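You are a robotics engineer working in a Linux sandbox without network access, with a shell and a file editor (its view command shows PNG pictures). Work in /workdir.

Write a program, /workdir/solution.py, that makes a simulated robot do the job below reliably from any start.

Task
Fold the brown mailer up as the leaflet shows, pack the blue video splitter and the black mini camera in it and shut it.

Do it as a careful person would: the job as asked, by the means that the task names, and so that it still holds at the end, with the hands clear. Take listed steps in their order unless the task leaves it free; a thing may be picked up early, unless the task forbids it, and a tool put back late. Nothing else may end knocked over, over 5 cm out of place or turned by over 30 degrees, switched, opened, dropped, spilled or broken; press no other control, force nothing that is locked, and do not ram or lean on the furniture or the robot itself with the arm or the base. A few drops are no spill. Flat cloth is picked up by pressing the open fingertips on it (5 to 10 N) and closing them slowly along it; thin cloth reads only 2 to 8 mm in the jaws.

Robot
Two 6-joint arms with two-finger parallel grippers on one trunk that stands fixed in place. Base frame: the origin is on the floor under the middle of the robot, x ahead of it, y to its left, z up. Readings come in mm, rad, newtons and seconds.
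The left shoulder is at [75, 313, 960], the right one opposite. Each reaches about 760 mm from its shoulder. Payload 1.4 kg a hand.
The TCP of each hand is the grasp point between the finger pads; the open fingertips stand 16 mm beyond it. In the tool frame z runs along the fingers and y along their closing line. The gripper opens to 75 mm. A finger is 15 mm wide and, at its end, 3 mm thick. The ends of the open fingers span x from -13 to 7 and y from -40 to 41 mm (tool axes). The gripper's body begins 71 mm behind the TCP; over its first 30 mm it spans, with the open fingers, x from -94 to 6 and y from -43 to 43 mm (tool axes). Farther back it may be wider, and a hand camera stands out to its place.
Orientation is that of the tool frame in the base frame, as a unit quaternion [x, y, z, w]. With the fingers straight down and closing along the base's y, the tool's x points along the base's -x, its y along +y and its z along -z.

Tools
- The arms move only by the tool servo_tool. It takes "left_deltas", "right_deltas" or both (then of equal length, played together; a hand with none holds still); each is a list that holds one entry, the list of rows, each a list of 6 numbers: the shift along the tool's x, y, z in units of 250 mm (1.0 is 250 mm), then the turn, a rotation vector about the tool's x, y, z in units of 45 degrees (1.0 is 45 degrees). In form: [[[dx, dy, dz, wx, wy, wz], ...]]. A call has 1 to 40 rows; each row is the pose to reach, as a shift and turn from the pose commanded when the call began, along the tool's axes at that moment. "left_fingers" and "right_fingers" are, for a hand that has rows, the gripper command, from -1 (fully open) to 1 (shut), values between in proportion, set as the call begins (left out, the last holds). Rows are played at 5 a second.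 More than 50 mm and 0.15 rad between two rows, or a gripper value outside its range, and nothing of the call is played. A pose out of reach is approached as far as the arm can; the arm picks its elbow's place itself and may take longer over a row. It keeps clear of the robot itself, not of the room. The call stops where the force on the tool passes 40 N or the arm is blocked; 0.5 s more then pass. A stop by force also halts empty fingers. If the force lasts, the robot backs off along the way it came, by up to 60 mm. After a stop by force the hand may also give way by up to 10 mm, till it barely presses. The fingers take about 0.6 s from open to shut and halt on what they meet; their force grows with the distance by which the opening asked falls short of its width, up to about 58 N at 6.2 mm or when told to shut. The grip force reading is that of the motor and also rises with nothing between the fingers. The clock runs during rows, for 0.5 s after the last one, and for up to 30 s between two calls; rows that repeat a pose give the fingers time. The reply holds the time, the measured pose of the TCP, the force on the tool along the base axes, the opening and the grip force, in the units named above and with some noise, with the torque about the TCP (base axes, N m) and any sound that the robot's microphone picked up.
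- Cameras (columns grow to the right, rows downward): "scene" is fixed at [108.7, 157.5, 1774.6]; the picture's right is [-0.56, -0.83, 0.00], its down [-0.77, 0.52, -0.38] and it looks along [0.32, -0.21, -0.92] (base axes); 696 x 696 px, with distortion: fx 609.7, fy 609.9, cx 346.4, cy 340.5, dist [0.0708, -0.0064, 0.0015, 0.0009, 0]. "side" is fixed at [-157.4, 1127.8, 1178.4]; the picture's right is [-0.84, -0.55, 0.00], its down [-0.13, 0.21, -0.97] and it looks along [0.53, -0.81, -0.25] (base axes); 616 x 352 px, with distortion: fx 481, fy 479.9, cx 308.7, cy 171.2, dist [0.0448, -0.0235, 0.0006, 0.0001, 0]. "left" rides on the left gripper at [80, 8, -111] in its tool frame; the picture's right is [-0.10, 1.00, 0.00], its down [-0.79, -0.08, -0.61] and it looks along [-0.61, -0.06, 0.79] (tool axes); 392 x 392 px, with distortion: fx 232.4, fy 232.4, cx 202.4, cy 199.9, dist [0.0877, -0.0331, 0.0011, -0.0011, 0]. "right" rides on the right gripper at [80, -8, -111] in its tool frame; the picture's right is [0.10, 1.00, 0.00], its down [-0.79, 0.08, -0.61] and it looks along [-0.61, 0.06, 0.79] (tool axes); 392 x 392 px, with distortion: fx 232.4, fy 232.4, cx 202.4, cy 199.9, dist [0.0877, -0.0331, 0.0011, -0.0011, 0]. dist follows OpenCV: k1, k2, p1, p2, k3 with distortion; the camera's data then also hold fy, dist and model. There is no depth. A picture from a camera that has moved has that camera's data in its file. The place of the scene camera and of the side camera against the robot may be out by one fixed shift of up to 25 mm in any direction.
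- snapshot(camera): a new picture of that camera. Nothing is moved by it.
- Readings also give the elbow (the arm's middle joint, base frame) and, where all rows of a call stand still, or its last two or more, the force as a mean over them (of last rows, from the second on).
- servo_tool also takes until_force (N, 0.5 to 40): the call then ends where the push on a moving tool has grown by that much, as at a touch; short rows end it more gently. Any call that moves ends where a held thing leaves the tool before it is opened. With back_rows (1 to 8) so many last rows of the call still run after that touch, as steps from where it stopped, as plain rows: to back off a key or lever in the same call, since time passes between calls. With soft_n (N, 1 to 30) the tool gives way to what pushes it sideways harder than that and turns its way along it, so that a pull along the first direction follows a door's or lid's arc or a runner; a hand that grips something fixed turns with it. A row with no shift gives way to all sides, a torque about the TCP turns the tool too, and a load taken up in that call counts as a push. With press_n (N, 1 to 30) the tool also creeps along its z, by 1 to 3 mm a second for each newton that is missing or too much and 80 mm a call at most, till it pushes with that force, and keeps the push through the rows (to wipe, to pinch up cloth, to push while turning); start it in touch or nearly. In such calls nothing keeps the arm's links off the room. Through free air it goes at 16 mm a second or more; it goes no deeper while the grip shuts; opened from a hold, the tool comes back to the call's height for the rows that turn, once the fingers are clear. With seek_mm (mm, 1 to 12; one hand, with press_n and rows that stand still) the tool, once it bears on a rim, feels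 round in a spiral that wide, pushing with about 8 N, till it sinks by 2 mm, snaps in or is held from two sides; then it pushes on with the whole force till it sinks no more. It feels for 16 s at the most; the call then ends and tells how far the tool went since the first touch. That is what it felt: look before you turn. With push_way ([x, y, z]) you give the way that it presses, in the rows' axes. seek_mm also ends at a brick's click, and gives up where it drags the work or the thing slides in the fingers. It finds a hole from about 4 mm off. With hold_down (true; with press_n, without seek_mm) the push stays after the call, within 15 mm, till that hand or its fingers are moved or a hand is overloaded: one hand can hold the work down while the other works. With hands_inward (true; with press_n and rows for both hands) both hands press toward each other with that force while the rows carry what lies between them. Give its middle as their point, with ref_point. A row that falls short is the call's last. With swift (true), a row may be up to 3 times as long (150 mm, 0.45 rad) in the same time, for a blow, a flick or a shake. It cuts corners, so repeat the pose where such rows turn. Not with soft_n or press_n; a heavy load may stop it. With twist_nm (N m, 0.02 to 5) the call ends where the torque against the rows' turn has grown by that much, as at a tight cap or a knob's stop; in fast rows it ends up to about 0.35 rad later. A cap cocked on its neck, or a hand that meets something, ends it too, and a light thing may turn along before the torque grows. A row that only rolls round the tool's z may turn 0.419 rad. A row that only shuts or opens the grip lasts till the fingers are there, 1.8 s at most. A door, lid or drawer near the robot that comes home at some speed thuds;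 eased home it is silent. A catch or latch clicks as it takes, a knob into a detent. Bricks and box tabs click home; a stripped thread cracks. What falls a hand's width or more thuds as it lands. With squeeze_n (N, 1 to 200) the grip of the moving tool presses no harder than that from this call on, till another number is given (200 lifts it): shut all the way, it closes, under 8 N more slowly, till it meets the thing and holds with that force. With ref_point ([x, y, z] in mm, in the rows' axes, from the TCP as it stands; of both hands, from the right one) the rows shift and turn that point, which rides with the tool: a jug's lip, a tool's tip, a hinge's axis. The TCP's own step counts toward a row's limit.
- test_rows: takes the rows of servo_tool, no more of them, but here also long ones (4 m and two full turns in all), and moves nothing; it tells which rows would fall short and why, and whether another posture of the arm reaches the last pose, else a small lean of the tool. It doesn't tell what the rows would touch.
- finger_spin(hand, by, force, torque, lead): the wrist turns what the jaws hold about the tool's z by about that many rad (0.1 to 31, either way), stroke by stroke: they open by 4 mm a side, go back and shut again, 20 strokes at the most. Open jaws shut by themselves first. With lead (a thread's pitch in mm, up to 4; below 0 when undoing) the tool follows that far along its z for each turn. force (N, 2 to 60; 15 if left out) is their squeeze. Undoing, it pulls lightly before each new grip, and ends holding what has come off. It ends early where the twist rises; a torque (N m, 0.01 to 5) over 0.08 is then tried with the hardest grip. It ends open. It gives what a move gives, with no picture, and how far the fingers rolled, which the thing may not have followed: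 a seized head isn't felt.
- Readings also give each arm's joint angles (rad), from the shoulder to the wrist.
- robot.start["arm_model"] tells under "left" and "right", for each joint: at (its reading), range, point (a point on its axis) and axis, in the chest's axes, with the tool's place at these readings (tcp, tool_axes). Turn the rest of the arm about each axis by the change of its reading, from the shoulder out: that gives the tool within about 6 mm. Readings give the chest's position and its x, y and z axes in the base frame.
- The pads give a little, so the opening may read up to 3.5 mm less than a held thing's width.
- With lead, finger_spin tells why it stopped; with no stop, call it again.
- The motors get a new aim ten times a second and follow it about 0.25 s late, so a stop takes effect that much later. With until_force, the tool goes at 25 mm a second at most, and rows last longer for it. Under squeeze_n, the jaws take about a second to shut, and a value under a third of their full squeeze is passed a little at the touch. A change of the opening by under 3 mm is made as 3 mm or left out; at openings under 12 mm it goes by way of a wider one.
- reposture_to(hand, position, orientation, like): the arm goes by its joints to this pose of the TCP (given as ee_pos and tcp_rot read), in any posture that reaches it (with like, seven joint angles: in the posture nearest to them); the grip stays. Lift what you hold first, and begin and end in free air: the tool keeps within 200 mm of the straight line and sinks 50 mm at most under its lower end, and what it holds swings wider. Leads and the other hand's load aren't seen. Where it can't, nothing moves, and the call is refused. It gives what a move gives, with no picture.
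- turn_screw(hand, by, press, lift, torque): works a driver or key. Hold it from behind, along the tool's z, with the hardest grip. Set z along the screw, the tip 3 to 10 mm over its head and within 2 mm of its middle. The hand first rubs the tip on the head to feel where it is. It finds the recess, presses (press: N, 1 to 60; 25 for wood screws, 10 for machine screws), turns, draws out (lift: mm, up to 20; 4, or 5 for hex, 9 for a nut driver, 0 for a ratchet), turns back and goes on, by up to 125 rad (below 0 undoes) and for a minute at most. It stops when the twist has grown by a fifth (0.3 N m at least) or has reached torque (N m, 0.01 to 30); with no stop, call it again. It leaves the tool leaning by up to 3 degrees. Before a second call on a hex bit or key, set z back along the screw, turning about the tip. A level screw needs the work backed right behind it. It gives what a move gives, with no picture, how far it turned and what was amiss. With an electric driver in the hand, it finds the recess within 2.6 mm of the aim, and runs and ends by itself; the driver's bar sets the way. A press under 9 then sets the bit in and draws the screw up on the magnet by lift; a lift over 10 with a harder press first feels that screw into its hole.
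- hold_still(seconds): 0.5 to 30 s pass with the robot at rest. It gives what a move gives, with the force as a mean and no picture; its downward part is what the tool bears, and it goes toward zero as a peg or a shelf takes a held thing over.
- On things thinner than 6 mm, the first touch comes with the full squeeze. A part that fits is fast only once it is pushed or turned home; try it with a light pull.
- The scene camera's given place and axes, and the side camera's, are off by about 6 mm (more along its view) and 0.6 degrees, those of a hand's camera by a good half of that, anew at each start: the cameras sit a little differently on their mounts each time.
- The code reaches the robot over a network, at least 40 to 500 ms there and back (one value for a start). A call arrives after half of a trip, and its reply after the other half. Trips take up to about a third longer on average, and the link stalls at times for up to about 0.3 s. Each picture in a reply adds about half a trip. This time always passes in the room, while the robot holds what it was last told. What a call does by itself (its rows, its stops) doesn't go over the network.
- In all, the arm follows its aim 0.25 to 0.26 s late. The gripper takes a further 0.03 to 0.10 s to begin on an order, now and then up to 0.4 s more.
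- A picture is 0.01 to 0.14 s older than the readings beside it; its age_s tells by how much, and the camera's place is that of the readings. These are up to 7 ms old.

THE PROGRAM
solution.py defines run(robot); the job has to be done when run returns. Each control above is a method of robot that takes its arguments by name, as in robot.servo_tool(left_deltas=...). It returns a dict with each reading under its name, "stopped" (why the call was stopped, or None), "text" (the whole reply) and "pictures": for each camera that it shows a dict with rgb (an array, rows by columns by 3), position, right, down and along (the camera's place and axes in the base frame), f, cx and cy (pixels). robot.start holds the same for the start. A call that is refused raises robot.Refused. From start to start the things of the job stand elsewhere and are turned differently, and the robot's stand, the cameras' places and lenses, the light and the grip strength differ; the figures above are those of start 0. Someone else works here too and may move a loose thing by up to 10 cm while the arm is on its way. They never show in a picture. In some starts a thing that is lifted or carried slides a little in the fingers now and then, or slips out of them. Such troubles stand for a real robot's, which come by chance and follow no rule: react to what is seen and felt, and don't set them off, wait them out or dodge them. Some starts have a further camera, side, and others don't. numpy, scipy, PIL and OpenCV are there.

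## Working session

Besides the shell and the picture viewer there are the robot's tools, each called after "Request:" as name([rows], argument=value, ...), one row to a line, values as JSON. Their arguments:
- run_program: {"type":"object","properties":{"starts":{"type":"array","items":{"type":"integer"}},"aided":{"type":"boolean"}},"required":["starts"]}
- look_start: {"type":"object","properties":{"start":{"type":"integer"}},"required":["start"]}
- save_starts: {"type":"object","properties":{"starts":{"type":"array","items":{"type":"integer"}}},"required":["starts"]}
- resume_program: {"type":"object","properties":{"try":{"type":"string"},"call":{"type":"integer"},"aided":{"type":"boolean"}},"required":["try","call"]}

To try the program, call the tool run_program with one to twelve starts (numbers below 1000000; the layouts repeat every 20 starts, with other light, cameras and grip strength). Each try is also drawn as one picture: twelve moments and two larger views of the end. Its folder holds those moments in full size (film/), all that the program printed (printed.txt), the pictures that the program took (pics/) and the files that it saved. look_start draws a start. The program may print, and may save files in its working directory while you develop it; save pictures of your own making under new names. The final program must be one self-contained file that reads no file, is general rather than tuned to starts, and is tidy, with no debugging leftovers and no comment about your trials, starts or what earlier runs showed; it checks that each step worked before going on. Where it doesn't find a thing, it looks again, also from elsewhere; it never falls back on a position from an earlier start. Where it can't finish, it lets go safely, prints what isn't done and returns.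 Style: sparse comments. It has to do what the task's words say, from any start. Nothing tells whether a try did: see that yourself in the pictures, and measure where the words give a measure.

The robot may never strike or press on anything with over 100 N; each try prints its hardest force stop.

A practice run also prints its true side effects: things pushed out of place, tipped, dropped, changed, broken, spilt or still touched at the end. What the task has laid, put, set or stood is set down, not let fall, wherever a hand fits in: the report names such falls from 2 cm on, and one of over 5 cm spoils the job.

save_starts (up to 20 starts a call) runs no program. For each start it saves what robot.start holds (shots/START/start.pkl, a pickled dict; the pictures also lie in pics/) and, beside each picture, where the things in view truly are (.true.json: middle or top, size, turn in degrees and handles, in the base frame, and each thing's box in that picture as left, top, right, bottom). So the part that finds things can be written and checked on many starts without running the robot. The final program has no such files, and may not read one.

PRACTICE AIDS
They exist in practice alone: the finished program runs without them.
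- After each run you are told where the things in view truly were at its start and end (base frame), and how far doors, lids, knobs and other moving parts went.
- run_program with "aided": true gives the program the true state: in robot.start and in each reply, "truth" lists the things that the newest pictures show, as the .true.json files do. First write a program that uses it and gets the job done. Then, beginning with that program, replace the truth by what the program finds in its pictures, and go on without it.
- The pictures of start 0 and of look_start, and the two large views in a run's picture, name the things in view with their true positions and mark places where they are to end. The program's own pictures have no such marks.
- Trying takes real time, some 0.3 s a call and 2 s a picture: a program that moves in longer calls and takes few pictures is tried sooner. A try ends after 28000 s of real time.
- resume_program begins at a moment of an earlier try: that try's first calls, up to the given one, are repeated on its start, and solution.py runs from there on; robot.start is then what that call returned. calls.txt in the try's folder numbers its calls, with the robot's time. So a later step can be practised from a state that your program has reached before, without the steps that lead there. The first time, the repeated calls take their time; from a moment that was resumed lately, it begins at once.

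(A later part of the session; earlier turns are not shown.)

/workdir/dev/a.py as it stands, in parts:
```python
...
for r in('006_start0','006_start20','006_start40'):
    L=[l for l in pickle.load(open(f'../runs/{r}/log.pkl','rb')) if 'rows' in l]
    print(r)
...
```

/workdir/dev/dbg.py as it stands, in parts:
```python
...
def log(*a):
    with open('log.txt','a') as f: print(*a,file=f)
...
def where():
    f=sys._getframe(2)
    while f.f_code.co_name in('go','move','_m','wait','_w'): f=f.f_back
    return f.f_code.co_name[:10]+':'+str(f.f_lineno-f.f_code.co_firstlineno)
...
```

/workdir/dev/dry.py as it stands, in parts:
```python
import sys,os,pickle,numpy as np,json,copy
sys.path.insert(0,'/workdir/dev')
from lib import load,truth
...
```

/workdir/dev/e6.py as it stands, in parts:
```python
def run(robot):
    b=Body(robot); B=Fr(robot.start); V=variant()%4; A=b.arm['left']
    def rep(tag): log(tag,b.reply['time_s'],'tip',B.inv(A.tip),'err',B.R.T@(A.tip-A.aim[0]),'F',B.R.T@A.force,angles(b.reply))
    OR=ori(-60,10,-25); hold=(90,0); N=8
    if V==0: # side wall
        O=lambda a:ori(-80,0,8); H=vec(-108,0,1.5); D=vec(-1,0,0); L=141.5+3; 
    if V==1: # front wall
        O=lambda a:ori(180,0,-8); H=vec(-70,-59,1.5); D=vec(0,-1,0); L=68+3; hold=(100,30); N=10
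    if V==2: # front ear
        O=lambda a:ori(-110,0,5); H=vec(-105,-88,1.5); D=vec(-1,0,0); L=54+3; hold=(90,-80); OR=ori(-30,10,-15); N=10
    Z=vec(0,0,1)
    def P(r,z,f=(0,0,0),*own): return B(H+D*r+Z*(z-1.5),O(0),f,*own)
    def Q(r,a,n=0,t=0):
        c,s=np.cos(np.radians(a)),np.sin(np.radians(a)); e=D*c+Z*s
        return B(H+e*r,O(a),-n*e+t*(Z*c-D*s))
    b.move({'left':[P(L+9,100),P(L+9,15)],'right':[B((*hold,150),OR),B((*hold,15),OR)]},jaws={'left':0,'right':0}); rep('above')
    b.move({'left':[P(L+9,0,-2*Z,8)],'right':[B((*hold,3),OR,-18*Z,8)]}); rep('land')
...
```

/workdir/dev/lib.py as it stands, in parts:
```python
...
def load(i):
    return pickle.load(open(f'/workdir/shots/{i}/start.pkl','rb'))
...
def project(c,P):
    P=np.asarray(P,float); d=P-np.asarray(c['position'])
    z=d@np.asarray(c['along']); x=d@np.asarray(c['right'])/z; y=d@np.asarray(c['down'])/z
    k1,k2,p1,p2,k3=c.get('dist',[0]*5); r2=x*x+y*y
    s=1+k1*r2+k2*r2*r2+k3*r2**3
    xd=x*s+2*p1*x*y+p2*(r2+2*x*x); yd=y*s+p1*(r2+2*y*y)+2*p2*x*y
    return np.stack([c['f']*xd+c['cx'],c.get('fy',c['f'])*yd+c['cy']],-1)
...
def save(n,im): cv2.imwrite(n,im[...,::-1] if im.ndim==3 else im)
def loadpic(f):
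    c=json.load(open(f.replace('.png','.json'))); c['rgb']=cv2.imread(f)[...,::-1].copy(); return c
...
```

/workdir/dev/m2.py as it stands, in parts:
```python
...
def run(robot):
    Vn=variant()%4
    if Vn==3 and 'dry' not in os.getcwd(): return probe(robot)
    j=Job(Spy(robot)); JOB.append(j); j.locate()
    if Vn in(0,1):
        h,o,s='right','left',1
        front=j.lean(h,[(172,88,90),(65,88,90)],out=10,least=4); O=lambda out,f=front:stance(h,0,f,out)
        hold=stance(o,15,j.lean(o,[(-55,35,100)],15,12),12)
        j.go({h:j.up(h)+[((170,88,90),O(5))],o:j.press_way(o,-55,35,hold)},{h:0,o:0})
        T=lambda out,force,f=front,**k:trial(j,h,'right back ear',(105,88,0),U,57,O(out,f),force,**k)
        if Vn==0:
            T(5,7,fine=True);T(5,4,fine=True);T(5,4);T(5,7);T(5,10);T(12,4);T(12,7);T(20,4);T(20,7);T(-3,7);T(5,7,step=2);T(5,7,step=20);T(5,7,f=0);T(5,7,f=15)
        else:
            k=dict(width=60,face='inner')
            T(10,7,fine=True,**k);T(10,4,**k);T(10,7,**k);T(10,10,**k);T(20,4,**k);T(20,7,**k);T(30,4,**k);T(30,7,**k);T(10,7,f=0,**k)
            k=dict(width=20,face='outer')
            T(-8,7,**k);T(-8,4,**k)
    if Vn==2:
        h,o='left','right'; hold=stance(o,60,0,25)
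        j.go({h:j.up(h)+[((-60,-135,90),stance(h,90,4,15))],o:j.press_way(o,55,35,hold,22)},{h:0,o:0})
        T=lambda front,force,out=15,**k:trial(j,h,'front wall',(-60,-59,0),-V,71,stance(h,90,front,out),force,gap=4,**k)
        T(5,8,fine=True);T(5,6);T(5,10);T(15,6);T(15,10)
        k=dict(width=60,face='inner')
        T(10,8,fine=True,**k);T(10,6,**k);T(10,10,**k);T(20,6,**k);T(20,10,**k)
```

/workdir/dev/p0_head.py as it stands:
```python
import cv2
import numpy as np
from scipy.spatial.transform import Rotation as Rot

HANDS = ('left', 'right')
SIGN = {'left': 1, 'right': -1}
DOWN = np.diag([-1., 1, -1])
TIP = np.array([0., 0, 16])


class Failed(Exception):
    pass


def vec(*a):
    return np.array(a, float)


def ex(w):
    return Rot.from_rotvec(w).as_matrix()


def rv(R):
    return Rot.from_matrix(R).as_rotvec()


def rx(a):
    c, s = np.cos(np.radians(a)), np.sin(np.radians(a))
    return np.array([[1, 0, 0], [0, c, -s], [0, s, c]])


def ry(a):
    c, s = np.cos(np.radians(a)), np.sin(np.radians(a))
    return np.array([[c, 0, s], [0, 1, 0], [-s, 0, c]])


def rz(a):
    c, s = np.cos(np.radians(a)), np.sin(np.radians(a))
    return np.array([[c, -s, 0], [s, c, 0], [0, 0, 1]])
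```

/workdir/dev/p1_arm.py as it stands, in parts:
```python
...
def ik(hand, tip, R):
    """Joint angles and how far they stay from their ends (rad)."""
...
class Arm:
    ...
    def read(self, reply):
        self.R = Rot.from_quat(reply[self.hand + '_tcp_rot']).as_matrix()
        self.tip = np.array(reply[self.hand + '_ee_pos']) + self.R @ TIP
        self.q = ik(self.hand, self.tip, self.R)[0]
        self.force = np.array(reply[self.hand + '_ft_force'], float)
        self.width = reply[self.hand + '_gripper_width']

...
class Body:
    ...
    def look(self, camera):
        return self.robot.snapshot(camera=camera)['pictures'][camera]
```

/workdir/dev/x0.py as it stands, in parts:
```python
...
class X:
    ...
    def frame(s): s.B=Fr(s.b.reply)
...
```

View /workdir/v/a.png

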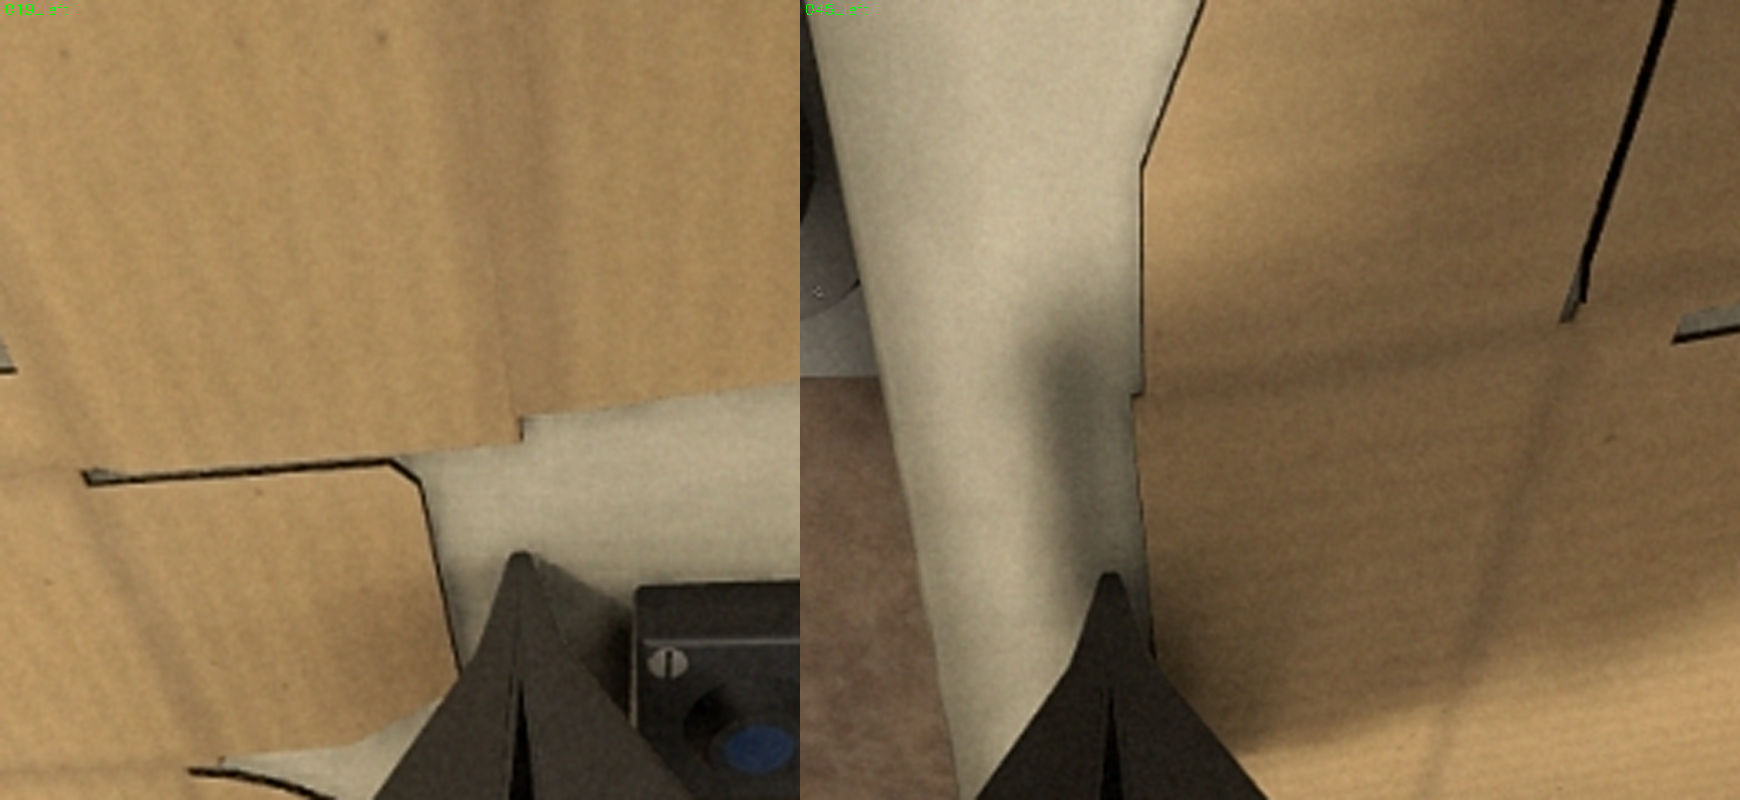

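```bash
cd /workdir/dev; cat > p2_eye.py <<'EOF'


# ---------------------------------------------------------------- the mailer's shape

U, V, Z = np.eye(3)
TABLE, CARD = 740., 3.


def blank():
    """Each panel: parent, the way it lies from its crease, and its outline, which begins with that crease."""
    wall = lambda s: [(-105, 59 * s), (105, 59 * s), (105, 127 * s), (-105, 127 * s)]
    corner = [(92, 286), (90, 294), (84, 301), (75, 303.5)]
    panels = {'base': (None, V, [(-108.5, -59), (108.5, -59), (108.5, 59), (-108.5, 59)]),
              'front': ('base', -V, wall(-1)), 'back': ('base', V, wall(1)),
              'lid': ('back', V, [(-97, 127), (97, 127), (97, 241.3), (-97, 241.3)]),
              'flap': ('lid', V, [(-92, 241.3), (92, 241.3)] + corner + [(-u, v) for u, v in corner[::-1]])}
    for h, s in (('left', -1), ('right', 1)):
        put = lambda points, t=1: [(u * s, v * t) for u, v in points]
        ear = [(105, 125.5), (105, 62), (155, 62), (159, 66), (159, 110), (133, 124)]
        panels[h + ' front ear'] = ('front', s * U, put(ear, -1))
        panels[h + ' back ear'] = ('back', s * U, put(ear))
        panels[h + ' wing'] = ('lid', s * U, put([(97, 235), (97, 130), (112, 133), (128, 143), (143, 159), (156, 180), (156, 214)]))
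        panels[h + ' outer'] = ('base', s * U, put([(108.5, 59), (108.5, -59), (176.3, -59), (176.3, 59)]))
        panels[h + ' top'] = (h + ' outer', s * U, put([(176.3, 55), (176.3, -55), (183.1, -55), (183.1, 55)]))
        panels[h + ' inner'] = (h + ' top', s * U, put([(183.1, 55), (183.1, -55), (249.5, -54), (249.5, 54)]))
    return {k: (parent, way, np.array([(u, v, CARD / 2) for u, v in outline])) for k, (parent, way, outline) in panels.items()}


PANELS = blank()
NAMES = list(PANELS)
SLOTS = [np.array([(s * u, t * v, CARD / 2) for u, v in ((99.5, 20), (104, 20), (104, 43), (99.5, 43))])
         for s in (-1, 1) for t in (-1, 1)]


def hinged(angles):
    """Turn and shift of each panel from its place in the flat blank."""
    poses = {}
    for name, (parent, way, outline) in PANELS.items():
        R, t = poses[parent] if parent else (np.eye(3), np.zeros(3))
        a = angles.get(name, 0)
        fold = rx(a * way[1]) if way[1] else ry(-a * way[0])
        poses[name] = R @ fold, t + R @ (outline[0] - fold @ outline[0])
    return np.array([p[0] for p in poses.values()]), np.array([p[1] for p in poses.values()])


def sides(outline):
    """Start, end and outward normal of each side of a convex outline."""
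    a, b = outline, np.roll(outline, -1, 0)
    n = np.cross(b - a, Z) / np.linalg.norm(b - a, axis=1)[:, None]
    return a, b, n * np.sign(((a - outline.mean(0)) * n).sum(1))[:, None]


def inside(outline, points, margin=0.):
    a, _, n = sides(outline)
    return (points @ n.T - (a * n).sum(1)).max(-1) < margin


def marks(gap=5.):
    """Points along all edges: panel, place, outward normal, and the panel that folds there (-1 on a cut edge)."""
    rows = []
    for k, (name, (parent, _, outline)) in enumerate(PANELS.items()):
        for shape, sign in [(outline, 1)] + [(slot, -1) for slot in SLOTS if not parent]:
            for a, b, n in zip(*sides(shape)):
                count = round(np.linalg.norm(b - a) / gap)
                for p in a + (b - a) * (np.arange(count)[:, None] + .5) / max(count, 1):
                    joined = [j for j, other in enumerate(PANELS.values()) if j != k and inside(other[2], p + .5 * n)]
                    if not (name == 'front' and abs(p[0]) < 12 and p[1] < -100):
                        rows.append((k, p, sign * n, max(k, joined[0]) if joined else -1))
    return [np.array(column) for column in zip(*rows)]


OWNER, PLACE, OUTWARD, CREASE = marks()


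# ---------------------------------------------------------------- seeing

class View:
    """A picture, with the camera's place and axes in some frame."""

    def __init__(self, picture):
        self.eye = np.array(picture['position'], float)
        self.axes = Rot.from_matrix(np.array([picture[k] for k in ('right', 'down', 'along')]).T).as_matrix()
        self.focal, self.middle = vec(picture['f'], picture.get('fy', picture['f'])), vec(picture['cx'], picture['cy'])
        self.dist = np.array(picture.get('dist', [0] * 5), float)
        self.rgb = cv2.GaussianBlur(picture['rgb'].astype(np.float32), (0, 0), .7)
        self.size = vec(*self.rgb.shape[1::-1])
        r, g, b = np.moveaxis(self.rgb, 2, 0)
        self.light = np.log(self.rgb.mean(2) + 8)
        self.warm = np.log((r + 8) / (b + 8))
        self.dark = self.rgb.max(2) < .33 * np.percentile(self.rgb.max(2), 90)
        solid = cv2.morphologyEx(self.dark.astype(np.uint8), cv2.MORPH_OPEN, np.ones((5, 5)))
        self.hidden = cv2.dilate(solid, np.ones((9, 9))).astype(np.float32)

    def project(self, points, eye=None, axes=None):
        d = (points - (self.eye if eye is None else eye)) @ (self.axes if axes is None else axes)
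        depth = np.maximum(d[..., 2], .3 * np.linalg.norm(d, axis=-1))
        x, y = d[..., 0] / depth, d[..., 1] / depth
        k1, k2, p1, p2, _ = self.dist
        r = np.minimum(x * x + y * y, 1.8)
        s = 1 + k1 * r + k2 * r * r
        return np.stack([x * s + 2 * p1 * x * y + p2 * (r + 2 * x * x), y * s + p1 * (r + 2 * y * y) + 2 * p2 * x * y], -1) * self.focal + self.middle

    def sample(self, image, pixels, border=0):
        p = pixels.astype(np.float32)
        return cv2.remap(image, p[..., 0], p[..., 1], cv2.INTER_LINEAR, borderValue=border)

    def edges(self, angles):
        """The marks in sight: their numbers, places on the face that shows, and whether card lies behind them."""
        R, t = hinged(angles)
        face = np.sign(((self.eye - t) * R[:, :, 2]).sum(1) - CARD / 2)
        flat = PLACE + Z * CARD / 2 * face[OWNER, None]
        points = np.einsum('nij,nj->ni', R[OWNER], flat) + t[OWNER]
        outward = np.einsum('nij,nj->ni', R[OWNER], OUTWARD)
        sight = points - self.eye
        far = np.linalg.norm(sight, axis=1)
        bend = np.array([abs(angles.get(n, 0)) for n in NAMES] + [90])[CREASE]
        seen = (bend > 35) & (np.abs((sight * R[OWNER, :, 2]).sum(1)) > .1 * far)
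        backed = np.zeros(len(points), bool)
        for k, (_, _, outline) in enumerate(PANELS.values()):
            eye, way = (self.eye - t[k]) @ R[k], (sight + 2 * outward) @ R[k]
            s = (CARD / 2 - eye[2]) / np.where(np.abs(way[:, 2]) < 1e-6, 1e-6, way[:, 2])
            hit = inside(outline, eye + s[:, None] * way) & (OWNER != k) & (s > 0)
            seen &= ~(hit & (s < 1 - 6 / far) & (CREASE < 0))
            backed |= hit
            way = (sight - 2 * outward) @ R[k]
            s = (CARD / 2 - eye[2]) / np.where(np.abs(way[:, 2]) < 1e-6, 1e-6, way[:, 2])
            seen &= ~(inside(outline, eye + s[:, None] * way) & (OWNER != k) & (s > 0) & (s < 1))
        pixels = self.project(points)
        seen &= ((pixels > 4) & (pixels < self.size - 5)).all(1)
        along = self.project(points + np.cross(R[OWNER, :, 2], outward)) - pixels
        normal = along[:, ::-1] * (1, -1) / (np.linalg.norm(along, axis=1)[:, None] + 1e-9)
        normal *= np.sign(((self.project(points + outward) - pixels) * normal).sum(1))[:, None]
        cut = (CREASE < 0) & ((sight * outward).sum(1) < -.15 * far)
        return np.flatnonzero(seen), flat[seen], pixels[seen], normal[seen], backed[seen], cut[seen]

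    def response(self, pixels, normal, backed, cut, span):
        """How much each place along each normal looks like the end of a card face."""
        steps = np.arange(-span - 2, span + 2.1, .5)
        line = pixels[:, None] + steps[:, None] * normal[:, None]
        side = normal[:, None, ::-1] * (1, -1)
        get = lambda image: sum(self.sample(image, line + k * side) for k in (-1.2, 0, 1.2)) / 3
        light, warm = get(self.light), get(self.warm)
        dim, pale = light[:, 1:-7] - light[:, 7:-1], warm[:, 1:-7] - warm[:, 7:-1]
        brown = np.clip((np.maximum(warm[:, :-8], warm[:, 1:-7]) - self.split) / self.gulf * 2 + 1, 0, 1)
        value = np.where(cut[:, None], np.maximum(dim, 0) / .5 + pale / self.gulf * .7,
                         np.where(backed[:, None], np.abs(dim) / .3, pale / self.gulf * 1.4))
        clear = self.sample(self.hidden, line, 1) < .1
        clear = clear[:, :-8] & clear[:, 8:]
        return steps[4:-4], np.tanh(np.maximum(value, 0)) * brown * clear, clear

    def tone(self, angles):
        """Learns the colours of the card and the table from the picture."""
        values = self.warm[~self.dark & (self.hidden == 0) & (self.warm > -.1)]
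        high = np.percentile(values, 88)
        self.gulf = .42
        self.split = high - .25

    def fit(self, angles, pivot, shift, turn, free=(), spans=(20, 12, 7, 4, 3)):
        """Moves the camera (by about shift mm and turn degrees round pivot) and free folds till the edges match."""
        angles = dict(angles)
        spread = np.r_[np.ones(3) * shift, np.radians(np.ones(3) * turn), [20] * len(free)]
        eye, axes, first, x = self.eye, self.axes, dict(angles), np.zeros(6 + len(free))

        def state(x):
            W = ex(x[3:6])
            return pivot + x[:3] + W @ (eye - pivot), W @ axes, {**first, **{n: first.get(n, 0) + a for n, a in zip(free, x[6:])}}

        def image(x, k, flat):
            place, turned, folds = state(x)
            R, t = hinged(folds)
            return self.project(np.einsum('nij,nj->ni', R[OWNER[k]], flat) + t[OWNER[k]], place, turned)

        for span in spans:
            k, flat, pixels, normal, backed, cut = self.edges(angles)
            if len(k) < 12:
                return angles, 0, 0
            steps, value, clear = self.response(pixels, normal, backed, cut, span)
            J = np.array([((image(x + d, k, flat) - pixels) * normal).sum(1) * 1e3 for d in np.diag(spread * 1e-3)]).T
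            move = np.zeros(len(x))
            for width in span * vec(.8, .55, .4, .3, .22, .22):
                like = value ** 3 * np.exp(-.5 * ((steps - (J @ move)[:, None]) / width) ** 2)
                total = like.sum(1)
                weight = total / (total + .25) / (2 + .15 * width ** 2)
                goal = (like * steps).sum(1) / (total + 1e-9)
                H = J.T @ (J * weight[:, None]) * .3 + np.eye(len(x))
                move = np.linalg.solve(H, J.T @ (weight * goal) * .3 - x / spread)
            x = x + move * spread
            self.eye, self.axes, angles = state(x)
        self.doubt = np.sqrt(np.diag(np.linalg.inv(H))) * spread
        found = (value * (np.abs(steps - (J @ move)[:, None]) <= 1.5)).max(1) > .35
        self.found, self.open = k[found], k[clear[:, len(steps) // 2]]
        return angles, found.sum(), found.sum() / max(len(self.open), 1)
EOF
cat > vt.py <<'EOF'
import sys,glob,pickle,os,json,time
sys.path.insert(0,'/workdir/dev')
exec(''.join(open('/workdir/dev/'+f).read() for f in('p0_head.py','p1_arm.py','p2_eye.py')))
from lib import loadpic,save
np.set_printoptions(precision=1,suppress=True,linewidth=200)
def draw(v,angles,s=2):
    im=cv2.resize(np.clip(v.rgb,0,255).astype(np.uint8),None,fx=s,fy=s,interpolation=cv2.INTER_CUBIC)
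    k,flat,px,n,backed,cut=v.edges(angles); F=set(getattr(v,'found',[])); O=set(getattr(v,'open',k))
    for i,p in zip(k,px):
        cv2.circle(im,tuple(np.round((p+.5)*s-.5).astype(int)),2 if s>1 else 1,(0,255,0) if i in F else (255,0,0) if i in O else (0,0,255),-1)
    return im
def sheet(name,ims,n):
    ims=ims+[ims[0]*0]*(-len(ims)%n)
    save(name,np.vstack([np.hstack(ims[i:i+n]) for i in range(0,len(ims),n)]))
def things(r):
    t=r.get('truth',[]); return t['things'] if isinstance(t,dict) else t
def shots(run):
    REC=pickle.load(open(run+'/log.pkl','rb')); out=[]
    files=sorted(f for f in glob.glob(run+'/pics/*.png') if not os.path.basename(f).startswith('000'))
    snaps=[i for i,e in enumerate(REC) if e['call']=='snapshot']
    for f,i in zip(files,snaps):
        cam=REC[i]['args']['camera']; assert cam in f
        out.append((f,cam,REC[i],[e for e in REC[:i] if e['call']!='snapshot'][-1]))
    return out
EOF
cat > t1.py <<'EOF'
exec(open('/workdir/dev/vt.py').read())
ALL=[]
for run in sys.argv[1:]:
    ims=[]
    for f,cam,e,prev in shots(run):
        if cam=='scene': continue
        v=View(loadpic(f)); o,T=e['frame']; r=prev['r']
        R=Rot.from_quat(r[cam+'_tcp_rot']).as_matrix(); tip=np.array(r[cam+'_ee_pos'])+R@TIP
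        v.eye=T.T@(v.eye-o); v.axes=T.T@v.axes; pv=T.T@(tip-o); e0,a0=v.eye,v.axes
        t0=time.time(); v.tone({}); a,n,frac=v.fit({},pv,8,4,spans=(28,20,12,7,4,3))
        W=v.axes@a0.T; d=v.eye-pv-W@(e0-pv); q=ik(cam,tip,R)[0]
        print(os.path.basename(f)[:5],pv.round(),'n',n,'%.2f'%frac,'dW',T@d,'rot(tool)',np.degrees(R.T@T@rv(W)),'sd',v.doubt[:3],np.degrees(v.doubt[3:]),'%.1f'%(time.time()-t0))
        ims.append(draw(v,{},1)); ALL.append(dict(run=run,f=f,cam=cam,q=q,tip=tip,R=R,d=T@d,w=T@rv(W),n=n,frac=frac,eye=v.eye,axes=v.axes,doubt=v.doubt,o=o,T=T))
    sheet('/workdir/v/a.png',ims[:15],5)
pickle.dump(ALL,open('/workdir/v/cal.pkl','wb'))
EOF
python3 t1.py /workdir/runs/011_start17
```

```text
005_l [-60.  -1. 221.] n 260 0.79 dW [ 0.5  0.2 -1.4] rot(tool) [-1.3 -1.1  1.1] sd [2.2 1.8 1.1] [0.4 0.4 0.2] 0.1
009_l [-60.   1. 119.] n 226 0.87 dW [ 1.1  0.7 -0.9] rot(tool) [-1.1 -1.3  1.4] sd [1.  0.7 0.8] [0.3 0.3 0.2] 0.1
012_l [-173.   89.   98.] n 133 0.92 dW [ 0.2 -1.2 -0.6] rot(tool) [-1.3 -1.   1.1] sd [1.2 1.1 1.5] [0.6 0.6 0.3] 0.1
016_l [-173.   88.   39.] n 113 0.90 dW [ 0.4 -0.3  1.2] rot(tool) [-1.6 -0.8  1.2] sd [0.8 0.7 1.1] [0.6 0.6 0.3] 0.1
019_l [-173.   86.   -0.] n 100 0.88 dW [ 0.7 -0.   2.1] rot(tool) [-1.5 -0.7  1.2] sd [0.4 0.4 0.7] [0.5 0.6 0.3] 0.1
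024_l [-171.   88.   59.] n 147 0.92 dW [-0.4 -1.2  0.8] rot(tool) [-1.4 -0.4  1.3] sd [0.6 0.7 1.1] [0.4 0.3 0.2] 0.2
027_l [-105.   57.   57.] n 159 0.99 dW [1.  0.6 0.7] rot(tool) [-1.4 -1.   1.2] sd [0.6 1.8 1.4] [0.4 0.3 0.3] 0.1
031_l [-201.  -16.   58.] n 180 0.99 dW [ 2.1 -1.  -0.4] rot(tool) [-1.2 -1.   0.8] sd [0.8 0.5 0.9] [0.4 0.4 0.3] 0.1
034_l [-103.   -0.   98.] n 221 0.98 dW [0.9 0.9 0.8] rot(tool) [-1.3 -1.   1.1] sd [0.8 0.9 1.1] [0.3 0.2 0.2] 0.1
038_l [-106.    1.   59.] n 270 0.85 dW [ 1.8  0.  -1.1] rot(tool) [-1.8 -0.2  1.3] sd [0.5 0.4 0.7] [0.2 0.2 0.1] 0.1
041_l [ -61. -137.   79.] n 139 0.86 dW [3.8 2.6 0.7] rot(tool) [-1.6  1.1  1.3] sd [1.  1.  2.5] [0.7 0.4 0.2] 0.1
045_l [ -63. -138.    2.] n 101 0.90 dW [4.1 2.9 0.3] rot(tool) [-2.2  1.6  1.3] sd [0.9 0.5 1.6] [0.8 0.4 0.3] 0.1
050_l [-61. -58.  59.] n 176 0.93 dW [2.1 1.8 0.2] rot(tool) [-1.3  1.1  1.4] sd [0.5 0.8 0.7] [0.5 0.3 0.2] 0.1
053_l [-52.  31.  59.] n 155 0.88 dW [1.1 1.2 0.6] rot(tool) [-1.2  1.2  1.3] sd [0.4 0.6 0.7] [0.2 0.2 0.2] 0.1
057_l [  0.  -0. 100.] n 200 0.89 dW [ 2.3  2.2 -1.4] rot(tool) [-1.8 -0.5  1.3] sd [0.9 0.8 0.9] [0.2 0.3 0.2] 0.1
063_r [ 59.  -1. 222.] n 253 0.82 dW [ 1.3  4.8 -4.9] rot(tool) [ 0.1 -2.  -2.2] sd [2.  1.7 1.2] [0.4 0.4 0.2] 0.2
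066_r [ 60.  -0. 119.] n 200 0.80 dW [ 2.3  5.9 -7.1] rot(tool) [ 0.2 -2.2 -2.6] sd [1.1 0.7 0.9] [0.3 0.3 0.2] 0.1
070_r [172.  89.  98.] n 138 0.99 dW [ 1.6  4.8 -6.7] rot(tool) [ 0.9 -2.3 -2.3] sd [1.2 1.1 1.5] [0.6 0.6 0.3] 0.1
074_r [172.  88.  40.] n 115 0.97 dW [ 2.2  5.7 -6.1] rot(tool) [ 1.4 -2.7 -2.4] sd [0.8 0.6 1. ] [0.6 0.7 0.3] 0.1
077_r [172.  86.   1.] n 91 0.90 dW [ 2.2  4.6 -4.2] rot(tool) [ 1.2 -2.1 -2.5] sd [0.5 0.4 0.7] [0.6 0.7 0.4] 0.1
082_r [171.  87.  57.] n 134 0.93 dW [ 1.3  5.3 -4.3] rot(tool) [ 1.1 -1.7 -3. ] sd [0.7 0.7 1.1] [0.5 0.4 0.3] 0.1
085_r [103.  59.  59.] n 162 0.99 dW [3.1 5.4 1.6] rot(tool) [ 0.3 -1.9 -2.2] sd [0.6 1.7 1.4] [0.4 0.3 0.3] 0.1
089_r [171. -90.  59.] n 158 0.95 dW [ 2.8  5.7 -4.3] rot(tool) [ 0.7 -1.9 -2.5] sd [0.8 0.6 1.6] [0.6 0.4 0.2] 0.1
092_r [171. -90.   1.] n 110 0.90 dW [ 3.5  4.3 -3.9] rot(tool) [ 0.4 -1.6 -2.6] sd [0.6 0.7 1. ] [0.5 0.4 0.3] 0.1
097_r [200. -17.  59.] n 178 0.96 dW [ 5.2  5.8 -4.4] rot(tool) [ 0.4 -1.9 -2.3] sd [0.7 0.5 0.9] [0.4 0.4 0.3] 0.1
100_r [103.  -2. 100.] n 219 0.97 dW [ 2.7  6.1 -2.2] rot(tool) [ 0.2 -2.  -2.3] sd [0.8 0.9 1.1] [0.3 0.2 0.2] 0.1
104_r [106.   0.  60.] n 267 0.86 dW [ 0.8  8.7 -5.7] rot(tool) [ 1.7 -1.3 -2.7] sd [0.4 0.4 0.7] [0.2 0.2 0.1] 0.1
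108_r [  60. -137.   79.] n 135 0.82 dW [-2.1  8.3 -3.6] rot(tool) [ 1.3 -0.2 -2.5] sd [0.9 0.9 2.6] [0.7 0.4 0.2] 0.1
111_r [  62. -139.    1.] n 116 0.87 dW [-0.8  0.7 -2.9] rot(tool) [ 1.3 -0.4 -3.1] sd [2.1 0.5 1.4] [0.6 0.3 0.3] 0.1
116_r [ 62. -59.  59.] n 168 0.91 dW [-1.6  7.8 -2.5] rot(tool) [ 1.7  0.5 -2.8] sd [0.5 0.8 0.9] [0.5 0.3 0.2] 0.1
119_r [52. 29. 58.] n 143 0.87 dW [-2.1  8.3 -2.8] rot(tool) [ 1.6  0.6 -2.9] sd [0.4 0.8 1.2] [0.2 0.4 0.2] 0.1
123_r [ -1.  -0. 100.] n 182 0.85 dW [ 2.1  7.  -3.6] rot(tool) [ 1.1 -1.5 -2.7] sd [1.  1.1 1. ] [0.2 0.4 0.3] 0.1
```

View /workdir/v/a.png

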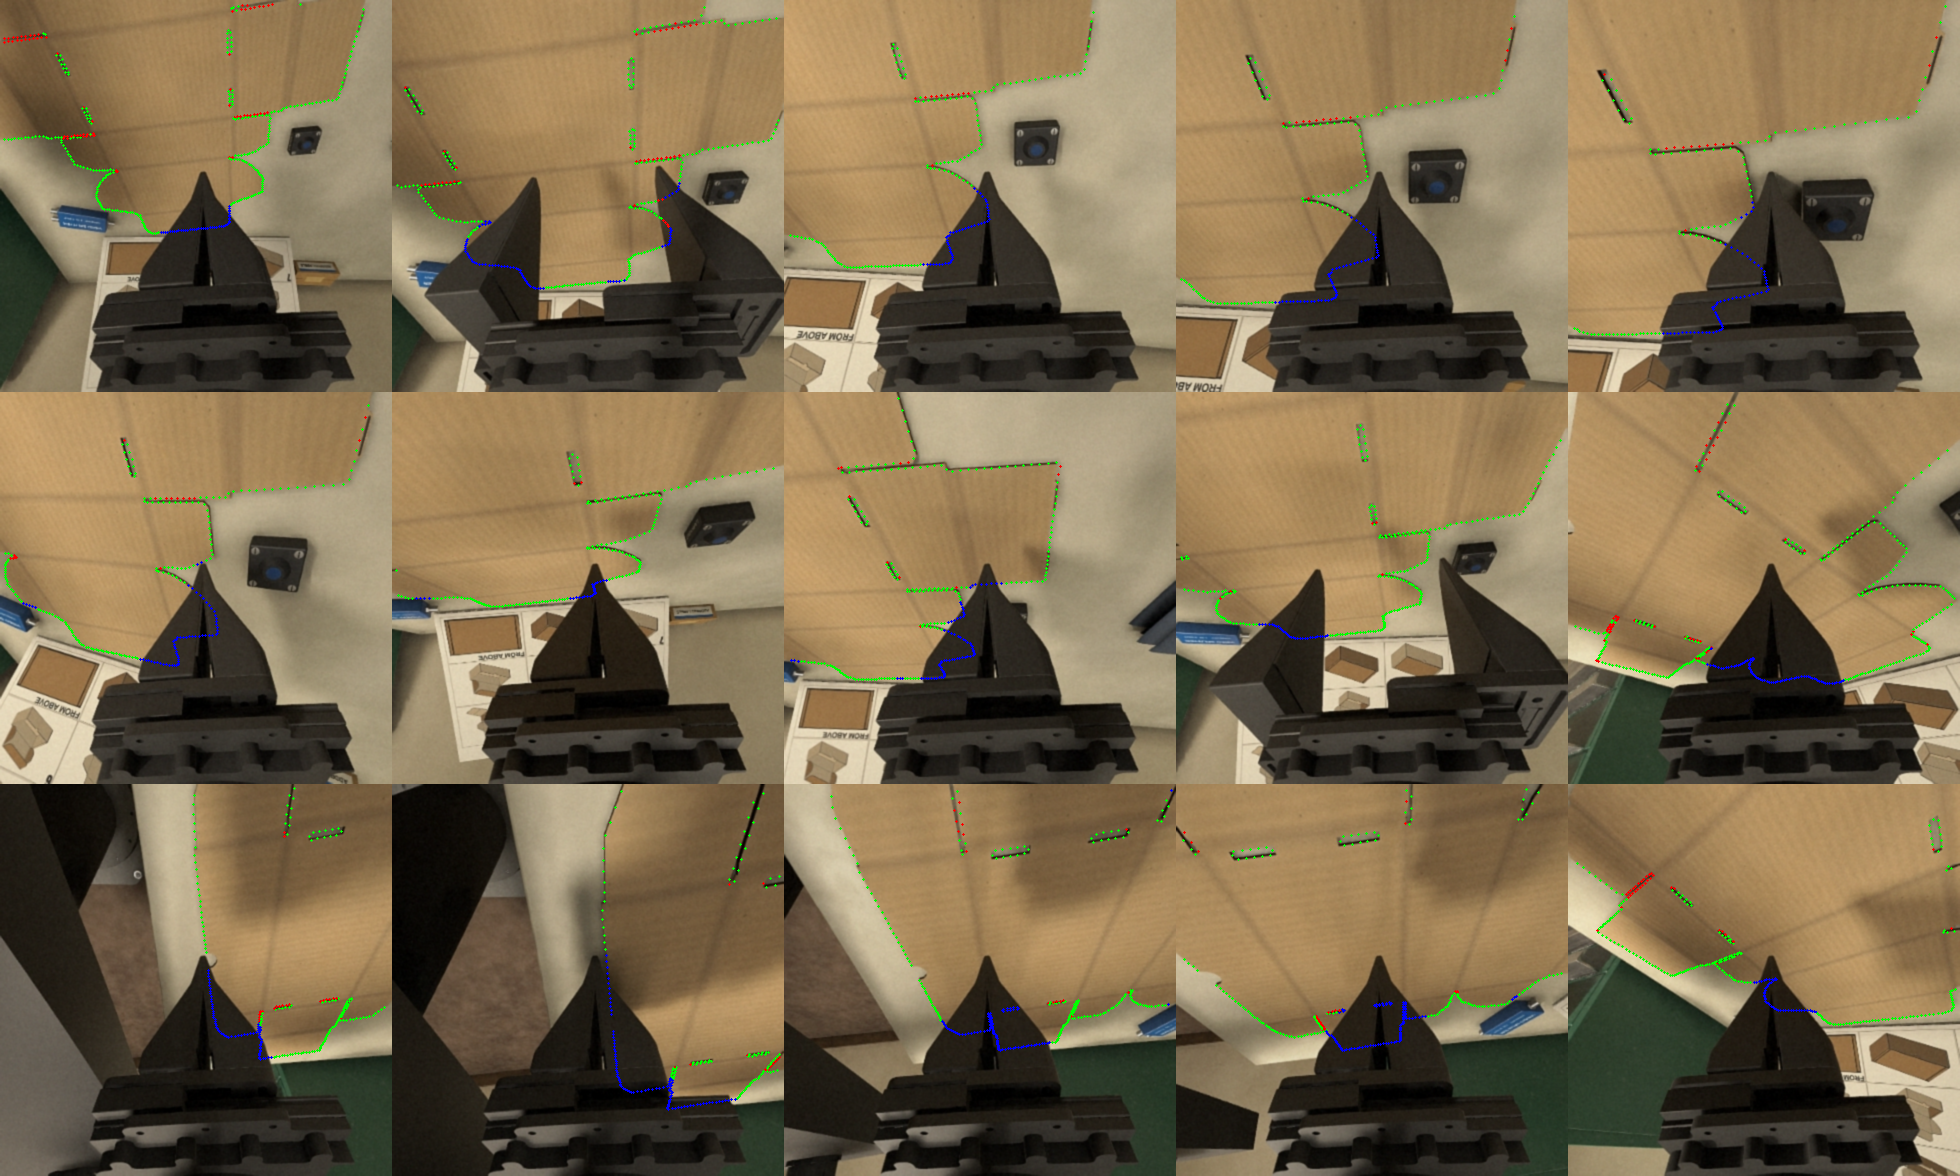

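```bash
cd /workdir/dev; python3 t1.py /workdir/runs/011_start17 /workdir/runs/011_start4 /workdir/runs/011_start0 | cut -c1-95 | tail -64 | awk 'NR%2==1'; cat > t2.py <<'EOF'
exec(open('/workdir/dev/vt.py').read())
ALL=pickle.load(open('/workdir/v/cal.pkl','rb'))
S=4; Uu,Vv=np.meshgrid(np.arange(0,262,1/S),np.arange(310,-135,-1/S)); acc=np.zeros(Uu.shape+(3,)); W=np.zeros(Uu.shape)
for a in ALL:
    if a['frac']<.8: continue
    v=View(loadpic(a['f'])); v.eye,v.axes=a['eye'],a['axes']
    for s in(-1,1):
        P=np.stack([Uu*s,Vv,Uu*0+3],-1); px=v.project(P); d=P-v.eye; dist=np.linalg.norm(d,axis=-1)
        w=(v.sample(v.hidden,px,1)<.01)*(-d[...,2]/dist)**4*(150/dist)**4*(d@v.axes[:,2]>.5*dist)
        acc+=v.sample(v.rgb,px)*w[...,None]; W+=w
im=np.clip(acc/(W[...,None]+1e-12)*1.2,0,255).astype(np.uint8)
for n,(p,w,o) in PANELS.items():
    cv2.polylines(im,[np.round(np.c_[o[:,0]*S,(310-o[:,1])*S]).astype(np.int32)],True,(0,0,255),1)
for o in SLOTS: cv2.polylines(im,[np.round(np.c_[o[:,0]*S,(310-o[:,1])*S]).astype(np.int32)],True,(0,0,255),1)
save('/workdir/v/a.png',np.hstack([im[:210*S,50*S:170*S],im[205*S:415*S,80*S:],np.pad(im[360*S:,:170*S],((0,125*S),(0,0),(0,0)))[:,:]]))
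EOF
python3 t2.py
```

```text
005_l [-60.  -1. 222.] n 265 0.86 dW [-3.9 -5.9  7.3] rot(tool) [ 2.6 -1.1 -2.5] sd [2.2 1.8 1.
013_l [-171.   87.   98.] n 135 0.91 dW [-0.  -2.5  7. ] rot(tool) [ 2.2 -2.6 -1.7] sd [1.3 1.2
020_l [-175.   86.   -2.] n 103 0.88 dW [ 0.  -2.3 10.2] rot(tool) [ 2.  -2.2 -1.7] sd [0.5 0.5
028_l [-105.   58.   56.] n 171 0.98 dW [-4.2 -5.3  6.8] rot(tool) [ 2.3 -1.3 -3.3] sd [0.7 1.6
035_l [-106.   -1.   99.] n 253 0.96 dW [-2.5 -4.1  6.9] rot(tool) [ 2.7 -1.1 -2.8] sd [0.8 0.5
042_l [ -62. -135.   78.] n 130 0.76 dW [-5.  -0.4  5.2] rot(tool) [-0.4 -2.6 -2.1] sd [1.1 1. 
051_l [-63. -56.  59.] n 166 0.85 dW [-4.7  0.6  8.7] rot(tool) [-0.9 -2.6 -1.8] sd [0.6 1.  0.
058_l [  1.   0. 101.] n 211 0.86 dW [-5.3 -0.8 10.2] rot(tool) [ 1.7 -2.  -2. ] sd [1.  0.9 0.
068_r [ 60.  -1. 124.] n 233 0.96 dW [-2.1 -0.6  3.5] rot(tool) [-0.4 -1.9 -2.1] sd [1.2 0.9 1.
075_r [170.  88.  39.] n 146 0.96 dW [-2.7 -5.2  5. ] rot(tool) [ 0.1 -2.2 -2.1] sd [0.6 0.8 0.
083_r [171.  88.  60.] n 173 0.97 dW [-4.2 -5.3  4.8] rot(tool) [-0.1 -2.2 -2.8] sd [0.7 1.  1.
090_r [172. -88.  57.] n 166 0.93 dW [-1.6  0.2  4.6] rot(tool) [-0.1 -2.4 -2. ] sd [1.  0.8 1.
099_r [200. -15.  60.] n 162 0.92 dW [-1.5 -0.2  4.2] rot(tool) [-0.2 -2.2 -2. ] sd [0.9 0.6 1.
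106_r [104.  -2.  59.] n 256 0.82 dW [ 1.6 -2.6  3. ] rot(tool) [ 1.1 -1.8 -1.9] sd [0.5 0.6 0.
113_r [  61. -140.    0.] n 105 0.78 dW [ 2.4 -0.2  7. ] rot(tool) [ 1.9  0.  -2.1] sd [1.  0.5
121_r [50. 28. 59.] n 146 0.88 dW [ 4.  -1.8  4.8] rot(tool) [ 1.3 -0.5 -2.3] sd [0.5 0.7 0.9] 
005_l [-61.  -0. 221.] n 274 0.79 dW [-0.8  0.4  1.6] rot(tool) [-1.5 -0.5 -1.6] sd [2.1 1.6 1.
013_l [-172.   86.   98.] n 140 0.95 dW [-0.5 -1.7  1.6] rot(tool) [-1.4 -0.5 -1.8] sd [1.3 1.1
020_l [-171.   85.   -1.] n 104 0.95 dW [1.1 0.7 5.1] rot(tool) [-1.4 -0.1 -1.8] sd [0.5 0.4 0.
028_l [-105.   60.   59.] n 155 1.01 dW [-1.9  1.8  2.2] rot(tool) [-1.2 -0.2 -1.9] sd [0.7 1.8
036_l [-171.  -89.   -1.] n 119 0.98 dW [ 1.3 -0.   4.8] rot(tool) [-1.2  0.1 -1.6] sd [0.6 0.7
044_l [-104.   -2.   99.] n 228 0.99 dW [0.3 1.9 2.3] rot(tool) [-1.1 -0.1 -1.8] sd [0.8 0.6 1.
052_l [ -61. -137.   78.] n 135 0.84 dW [1.4 8.  2.9] rot(tool) [-0.9  1.7 -1.8] sd [1.  1.  2.
060_l [-61. -62.  57.] n 171 0.95 dW [0.4 6.3 3.6] rot(tool) [-0.3  1.8 -1.5] sd [0.6 0.8 1. ] 
068_l [ 1. -2. 97.] n 201 0.84 dW [-0.5  5.1  1.7] rot(tool) [-1.6  0.7 -1.8] sd [0.9 0.7 0.7] 
078_r [ 58.  -1. 120.] n 180 0.81 dW [-2.2  3.6 -3.2] rot(tool) [-2.8 -1.  -2.4] sd [1.2 0.7 1.
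085_r [168.  88.  41.] n 104 0.90 dW [-1.5  1.2  1. ] rot(tool) [-1.9 -2.3 -2.4] sd [0.9 0.8 1.
094_r [168.  88.  60.] n 144 0.89 dW [-2.   0.1  2.3] rot(tool) [-2.3 -2.1 -3.1] sd [0.6 0.7 1.
101_r [198. -15.  60.] n 174 0.95 dW [-1.3  4.2  0.1] rot(tool) [-2.8 -1.3 -1.8] sd [0.7 0.6 1.
108_r [103.  -1.  59.] n 255 0.88 dW [ 0.5  6.2 -1.8] rot(tool) [-1.  -3.1 -2.4] sd [0.5 0.5 0.
116_r [  59. -138.    3.] n 137 0.87 dW [-3.4  2.1 -0.9] rot(tool) [-0.4 -3.  -2.4] sd [2.3 0.4
124_r [48. 29. 62.] n 133 0.77 dW [0.7 7.3 2.8] rot(tool) [ 1.1 -2.9 -2.7] sd [0.6 1.5 1.8] [0.
```

View /workdir/v/a.png

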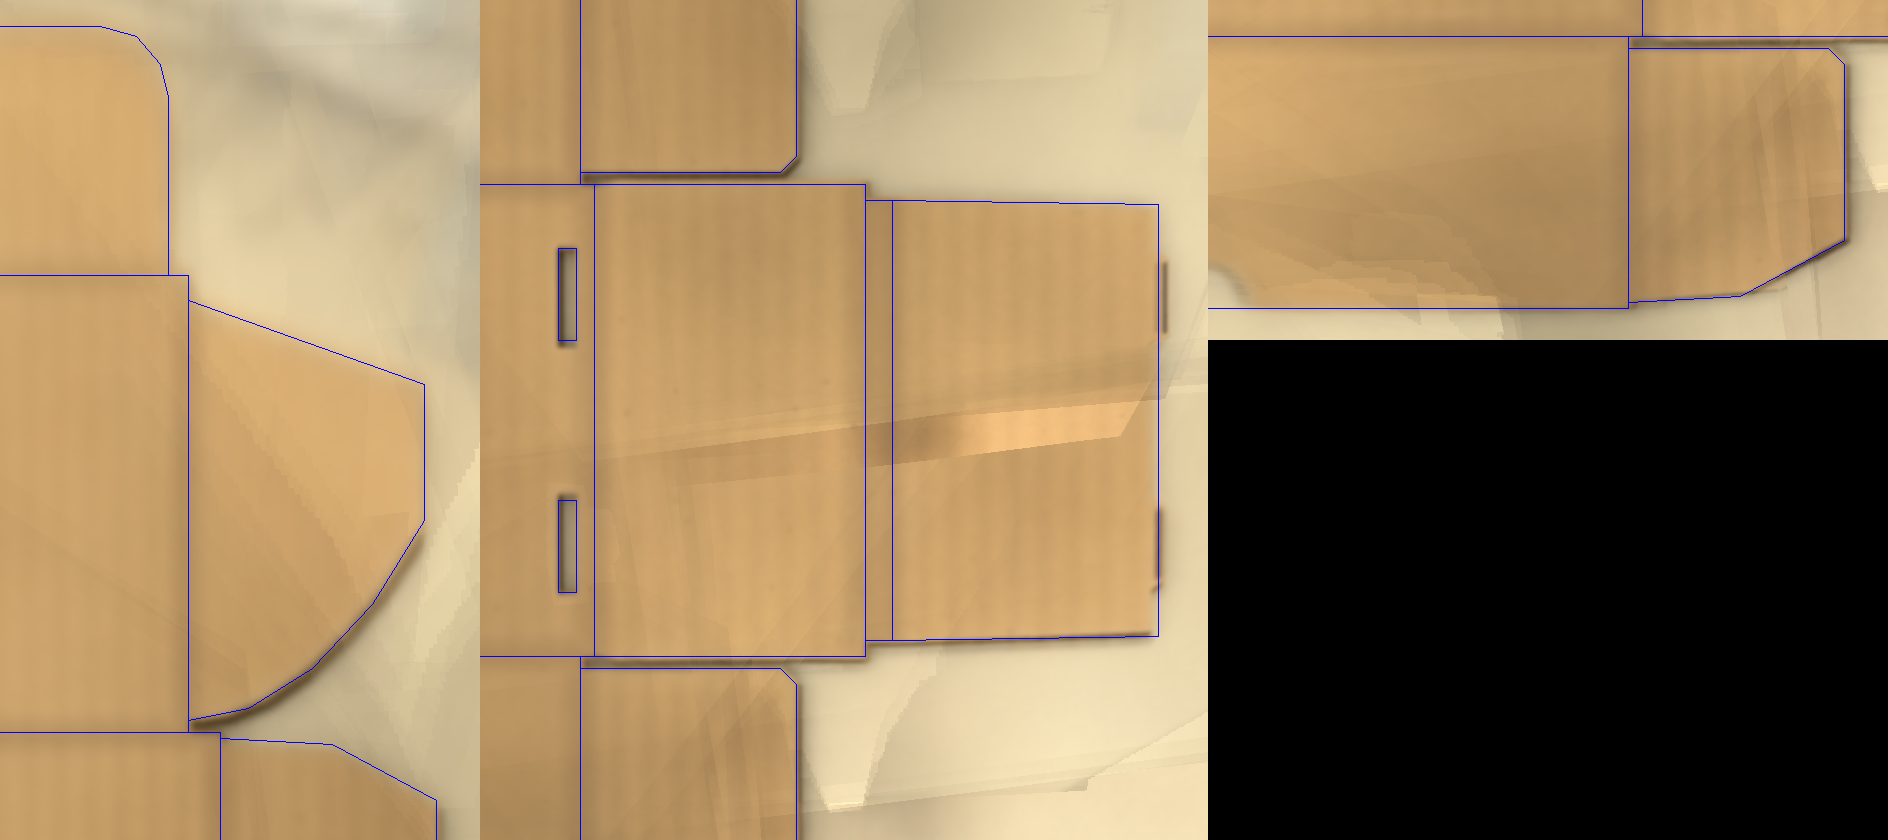

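```bash
cd /workdir; python3 - <<'EOF'
import sys; sys.path.insert(0,'dev')
exec(open('/workdir/dev/vt.py').read())
ims=[]
for run in('011_start17','011_start4','011_start0'):
    S=[s for s in shots('runs/'+run) if s[1]!='scene']
    row=[]
    for h in HANDS:
        o=[s for s in S if s[1]==h and s[3]['r'][h+'_gripper_width']>60][0]; c=[s for s in S if s[1]==h][0]
        a=loadpic(o[0])['rgb']; b=loadpic(c[0])['rgb']
        print(run,h,o[3]['r'][h+'_gripper_width'],c[3]['r'][h+'_gripper_width'])
        row+=[a[155:215,120:170],b[155:215,180:225],a[155:215,245:295]]
    ims.append(cv2.resize(np.hstack(row),None,fx=6,fy=6,interpolation=cv2.INTER_CUBIC))
save('v/a.png',np.vstack(ims))
for i in range(0,20,3):
    for h in HANDS:
        c=json.load(open(f'shots/{i}/pics/000_{h}.json')); s=pickle.load(open(f'shots/{i}/start.pkl','rb'))
        R=Rot.from_quat(s[h+'_tcp_rot']).as_matrix(); print(i,h,c['f'],c['cx'],c['cy'],c['dist'],R.T@(np.array(c['position'])-s[h+'_ee_pos']),np.round(R.T@c['along'],3).tolist(),s['pictures'][h]['rgb'].shape)
EOF
```

```text
011_start17 left 74.9 0.0
011_start17 right 74.9 0.0
011_start4 left 74.8 0.0
011_start4 right 75.1 0.0
011_start0 left 75.1 0.0
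011_start0 right 74.8 0.0
0 left 232.4 202.4 199.9 [0.0877, -0.0331, 0.0011, -0.0011, 0] [  81.4    8.1 -110.2] [-0.609, -0.061, 0.791] (392, 392, 3)
0 right 232.4 202.4 199.9 [0.0877, -0.0331, 0.0011, -0.0011, 0] [  80.5   -7.5 -110.9] [-0.61, 0.058, 0.791] (392, 392, 3)
3 left 232.4 202.4 199.9 [0.0877, -0.0331, 0.0011, -0.0011, 0] [  80.5    6.6 -110. ] [-0.609, -0.059, 0.791] (392, 392, 3)
3 right 232.4 202.4 199.9 [0.0877, -0.0331, 0.0011, -0.0011, 0] [  81.    -8.  -110.8] [-0.609, 0.06, 0.791] (392, 392, 3)
6 left 232.4 202.4 199.9 [0.0877, -0.0331, 0.0011, -0.0011, 0] [  79.3    7.9 -109.8] [-0.61, -0.06, 0.79] (392, 392, 3)
6 right 232.4 202.4 199.9 [0.0877, -0.0331, 0.0011, -0.0011, 0] [  80.2   -8.6 -111.1] [-0.611, 0.06, 0.789] (392, 392, 3)
9 left 232.4 202.4 199.9 [0.0877, -0.0331, 0.0011, -0.0011, 0] [  80.     8.9 -109.5] [-0.61, -0.059, 0.79] (392, 392, 3)
9 right 232.4 202.4 199.9 [0.0877, -0.0331, 0.0011, -0.0011, 0] [  79.6   -8.  -111.2] [-0.608, 0.06, 0.792] (392, 392, 3)
12 left 232.4 202.4 199.9 [0.0877, -0.0331, 0.0011, -0.0011, 0] [  80.1    6.8 -109.7] [-0.611, -0.061, 0.79] (392, 392, 3)
12 right 232.4 202.4 199.9 [0.0877, -0.0331, 0.0011, -0.0011, 0] [  81.2   -8.3 -111.4] [-0.61, 0.058, 0.79] (392, 392, 3)
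15 left 232.4 202.4 199.9 [0.0877, -0.0331, 0.0011, -0.0011, 0] [  79.4    8.  -109.8] [-0.61, -0.06, 0.79] (392, 392, 3)
15 right 232.4 202.4 199.9 [0.0877, -0.0331, 0.0011, -0.0011, 0] [  82.3   -8.7 -109.7] [-0.609, 0.061, 0.791] (392, 392, 3)
18 left 232.4 202.4 199.9 [0.0877, -0.0331, 0.0011, -0.0011, 0] [  80.9    9.1 -109.5] [-0.609, -0.059, 0.791] (392, 392, 3)
18 right 232.4 202.4 199.9 [0.0877, -0.0331, 0.0011, -0.0011, 0] [  79.6   -7.6 -111.3] [-0.608, 0.06, 0.792] (392, 392, 3)
```

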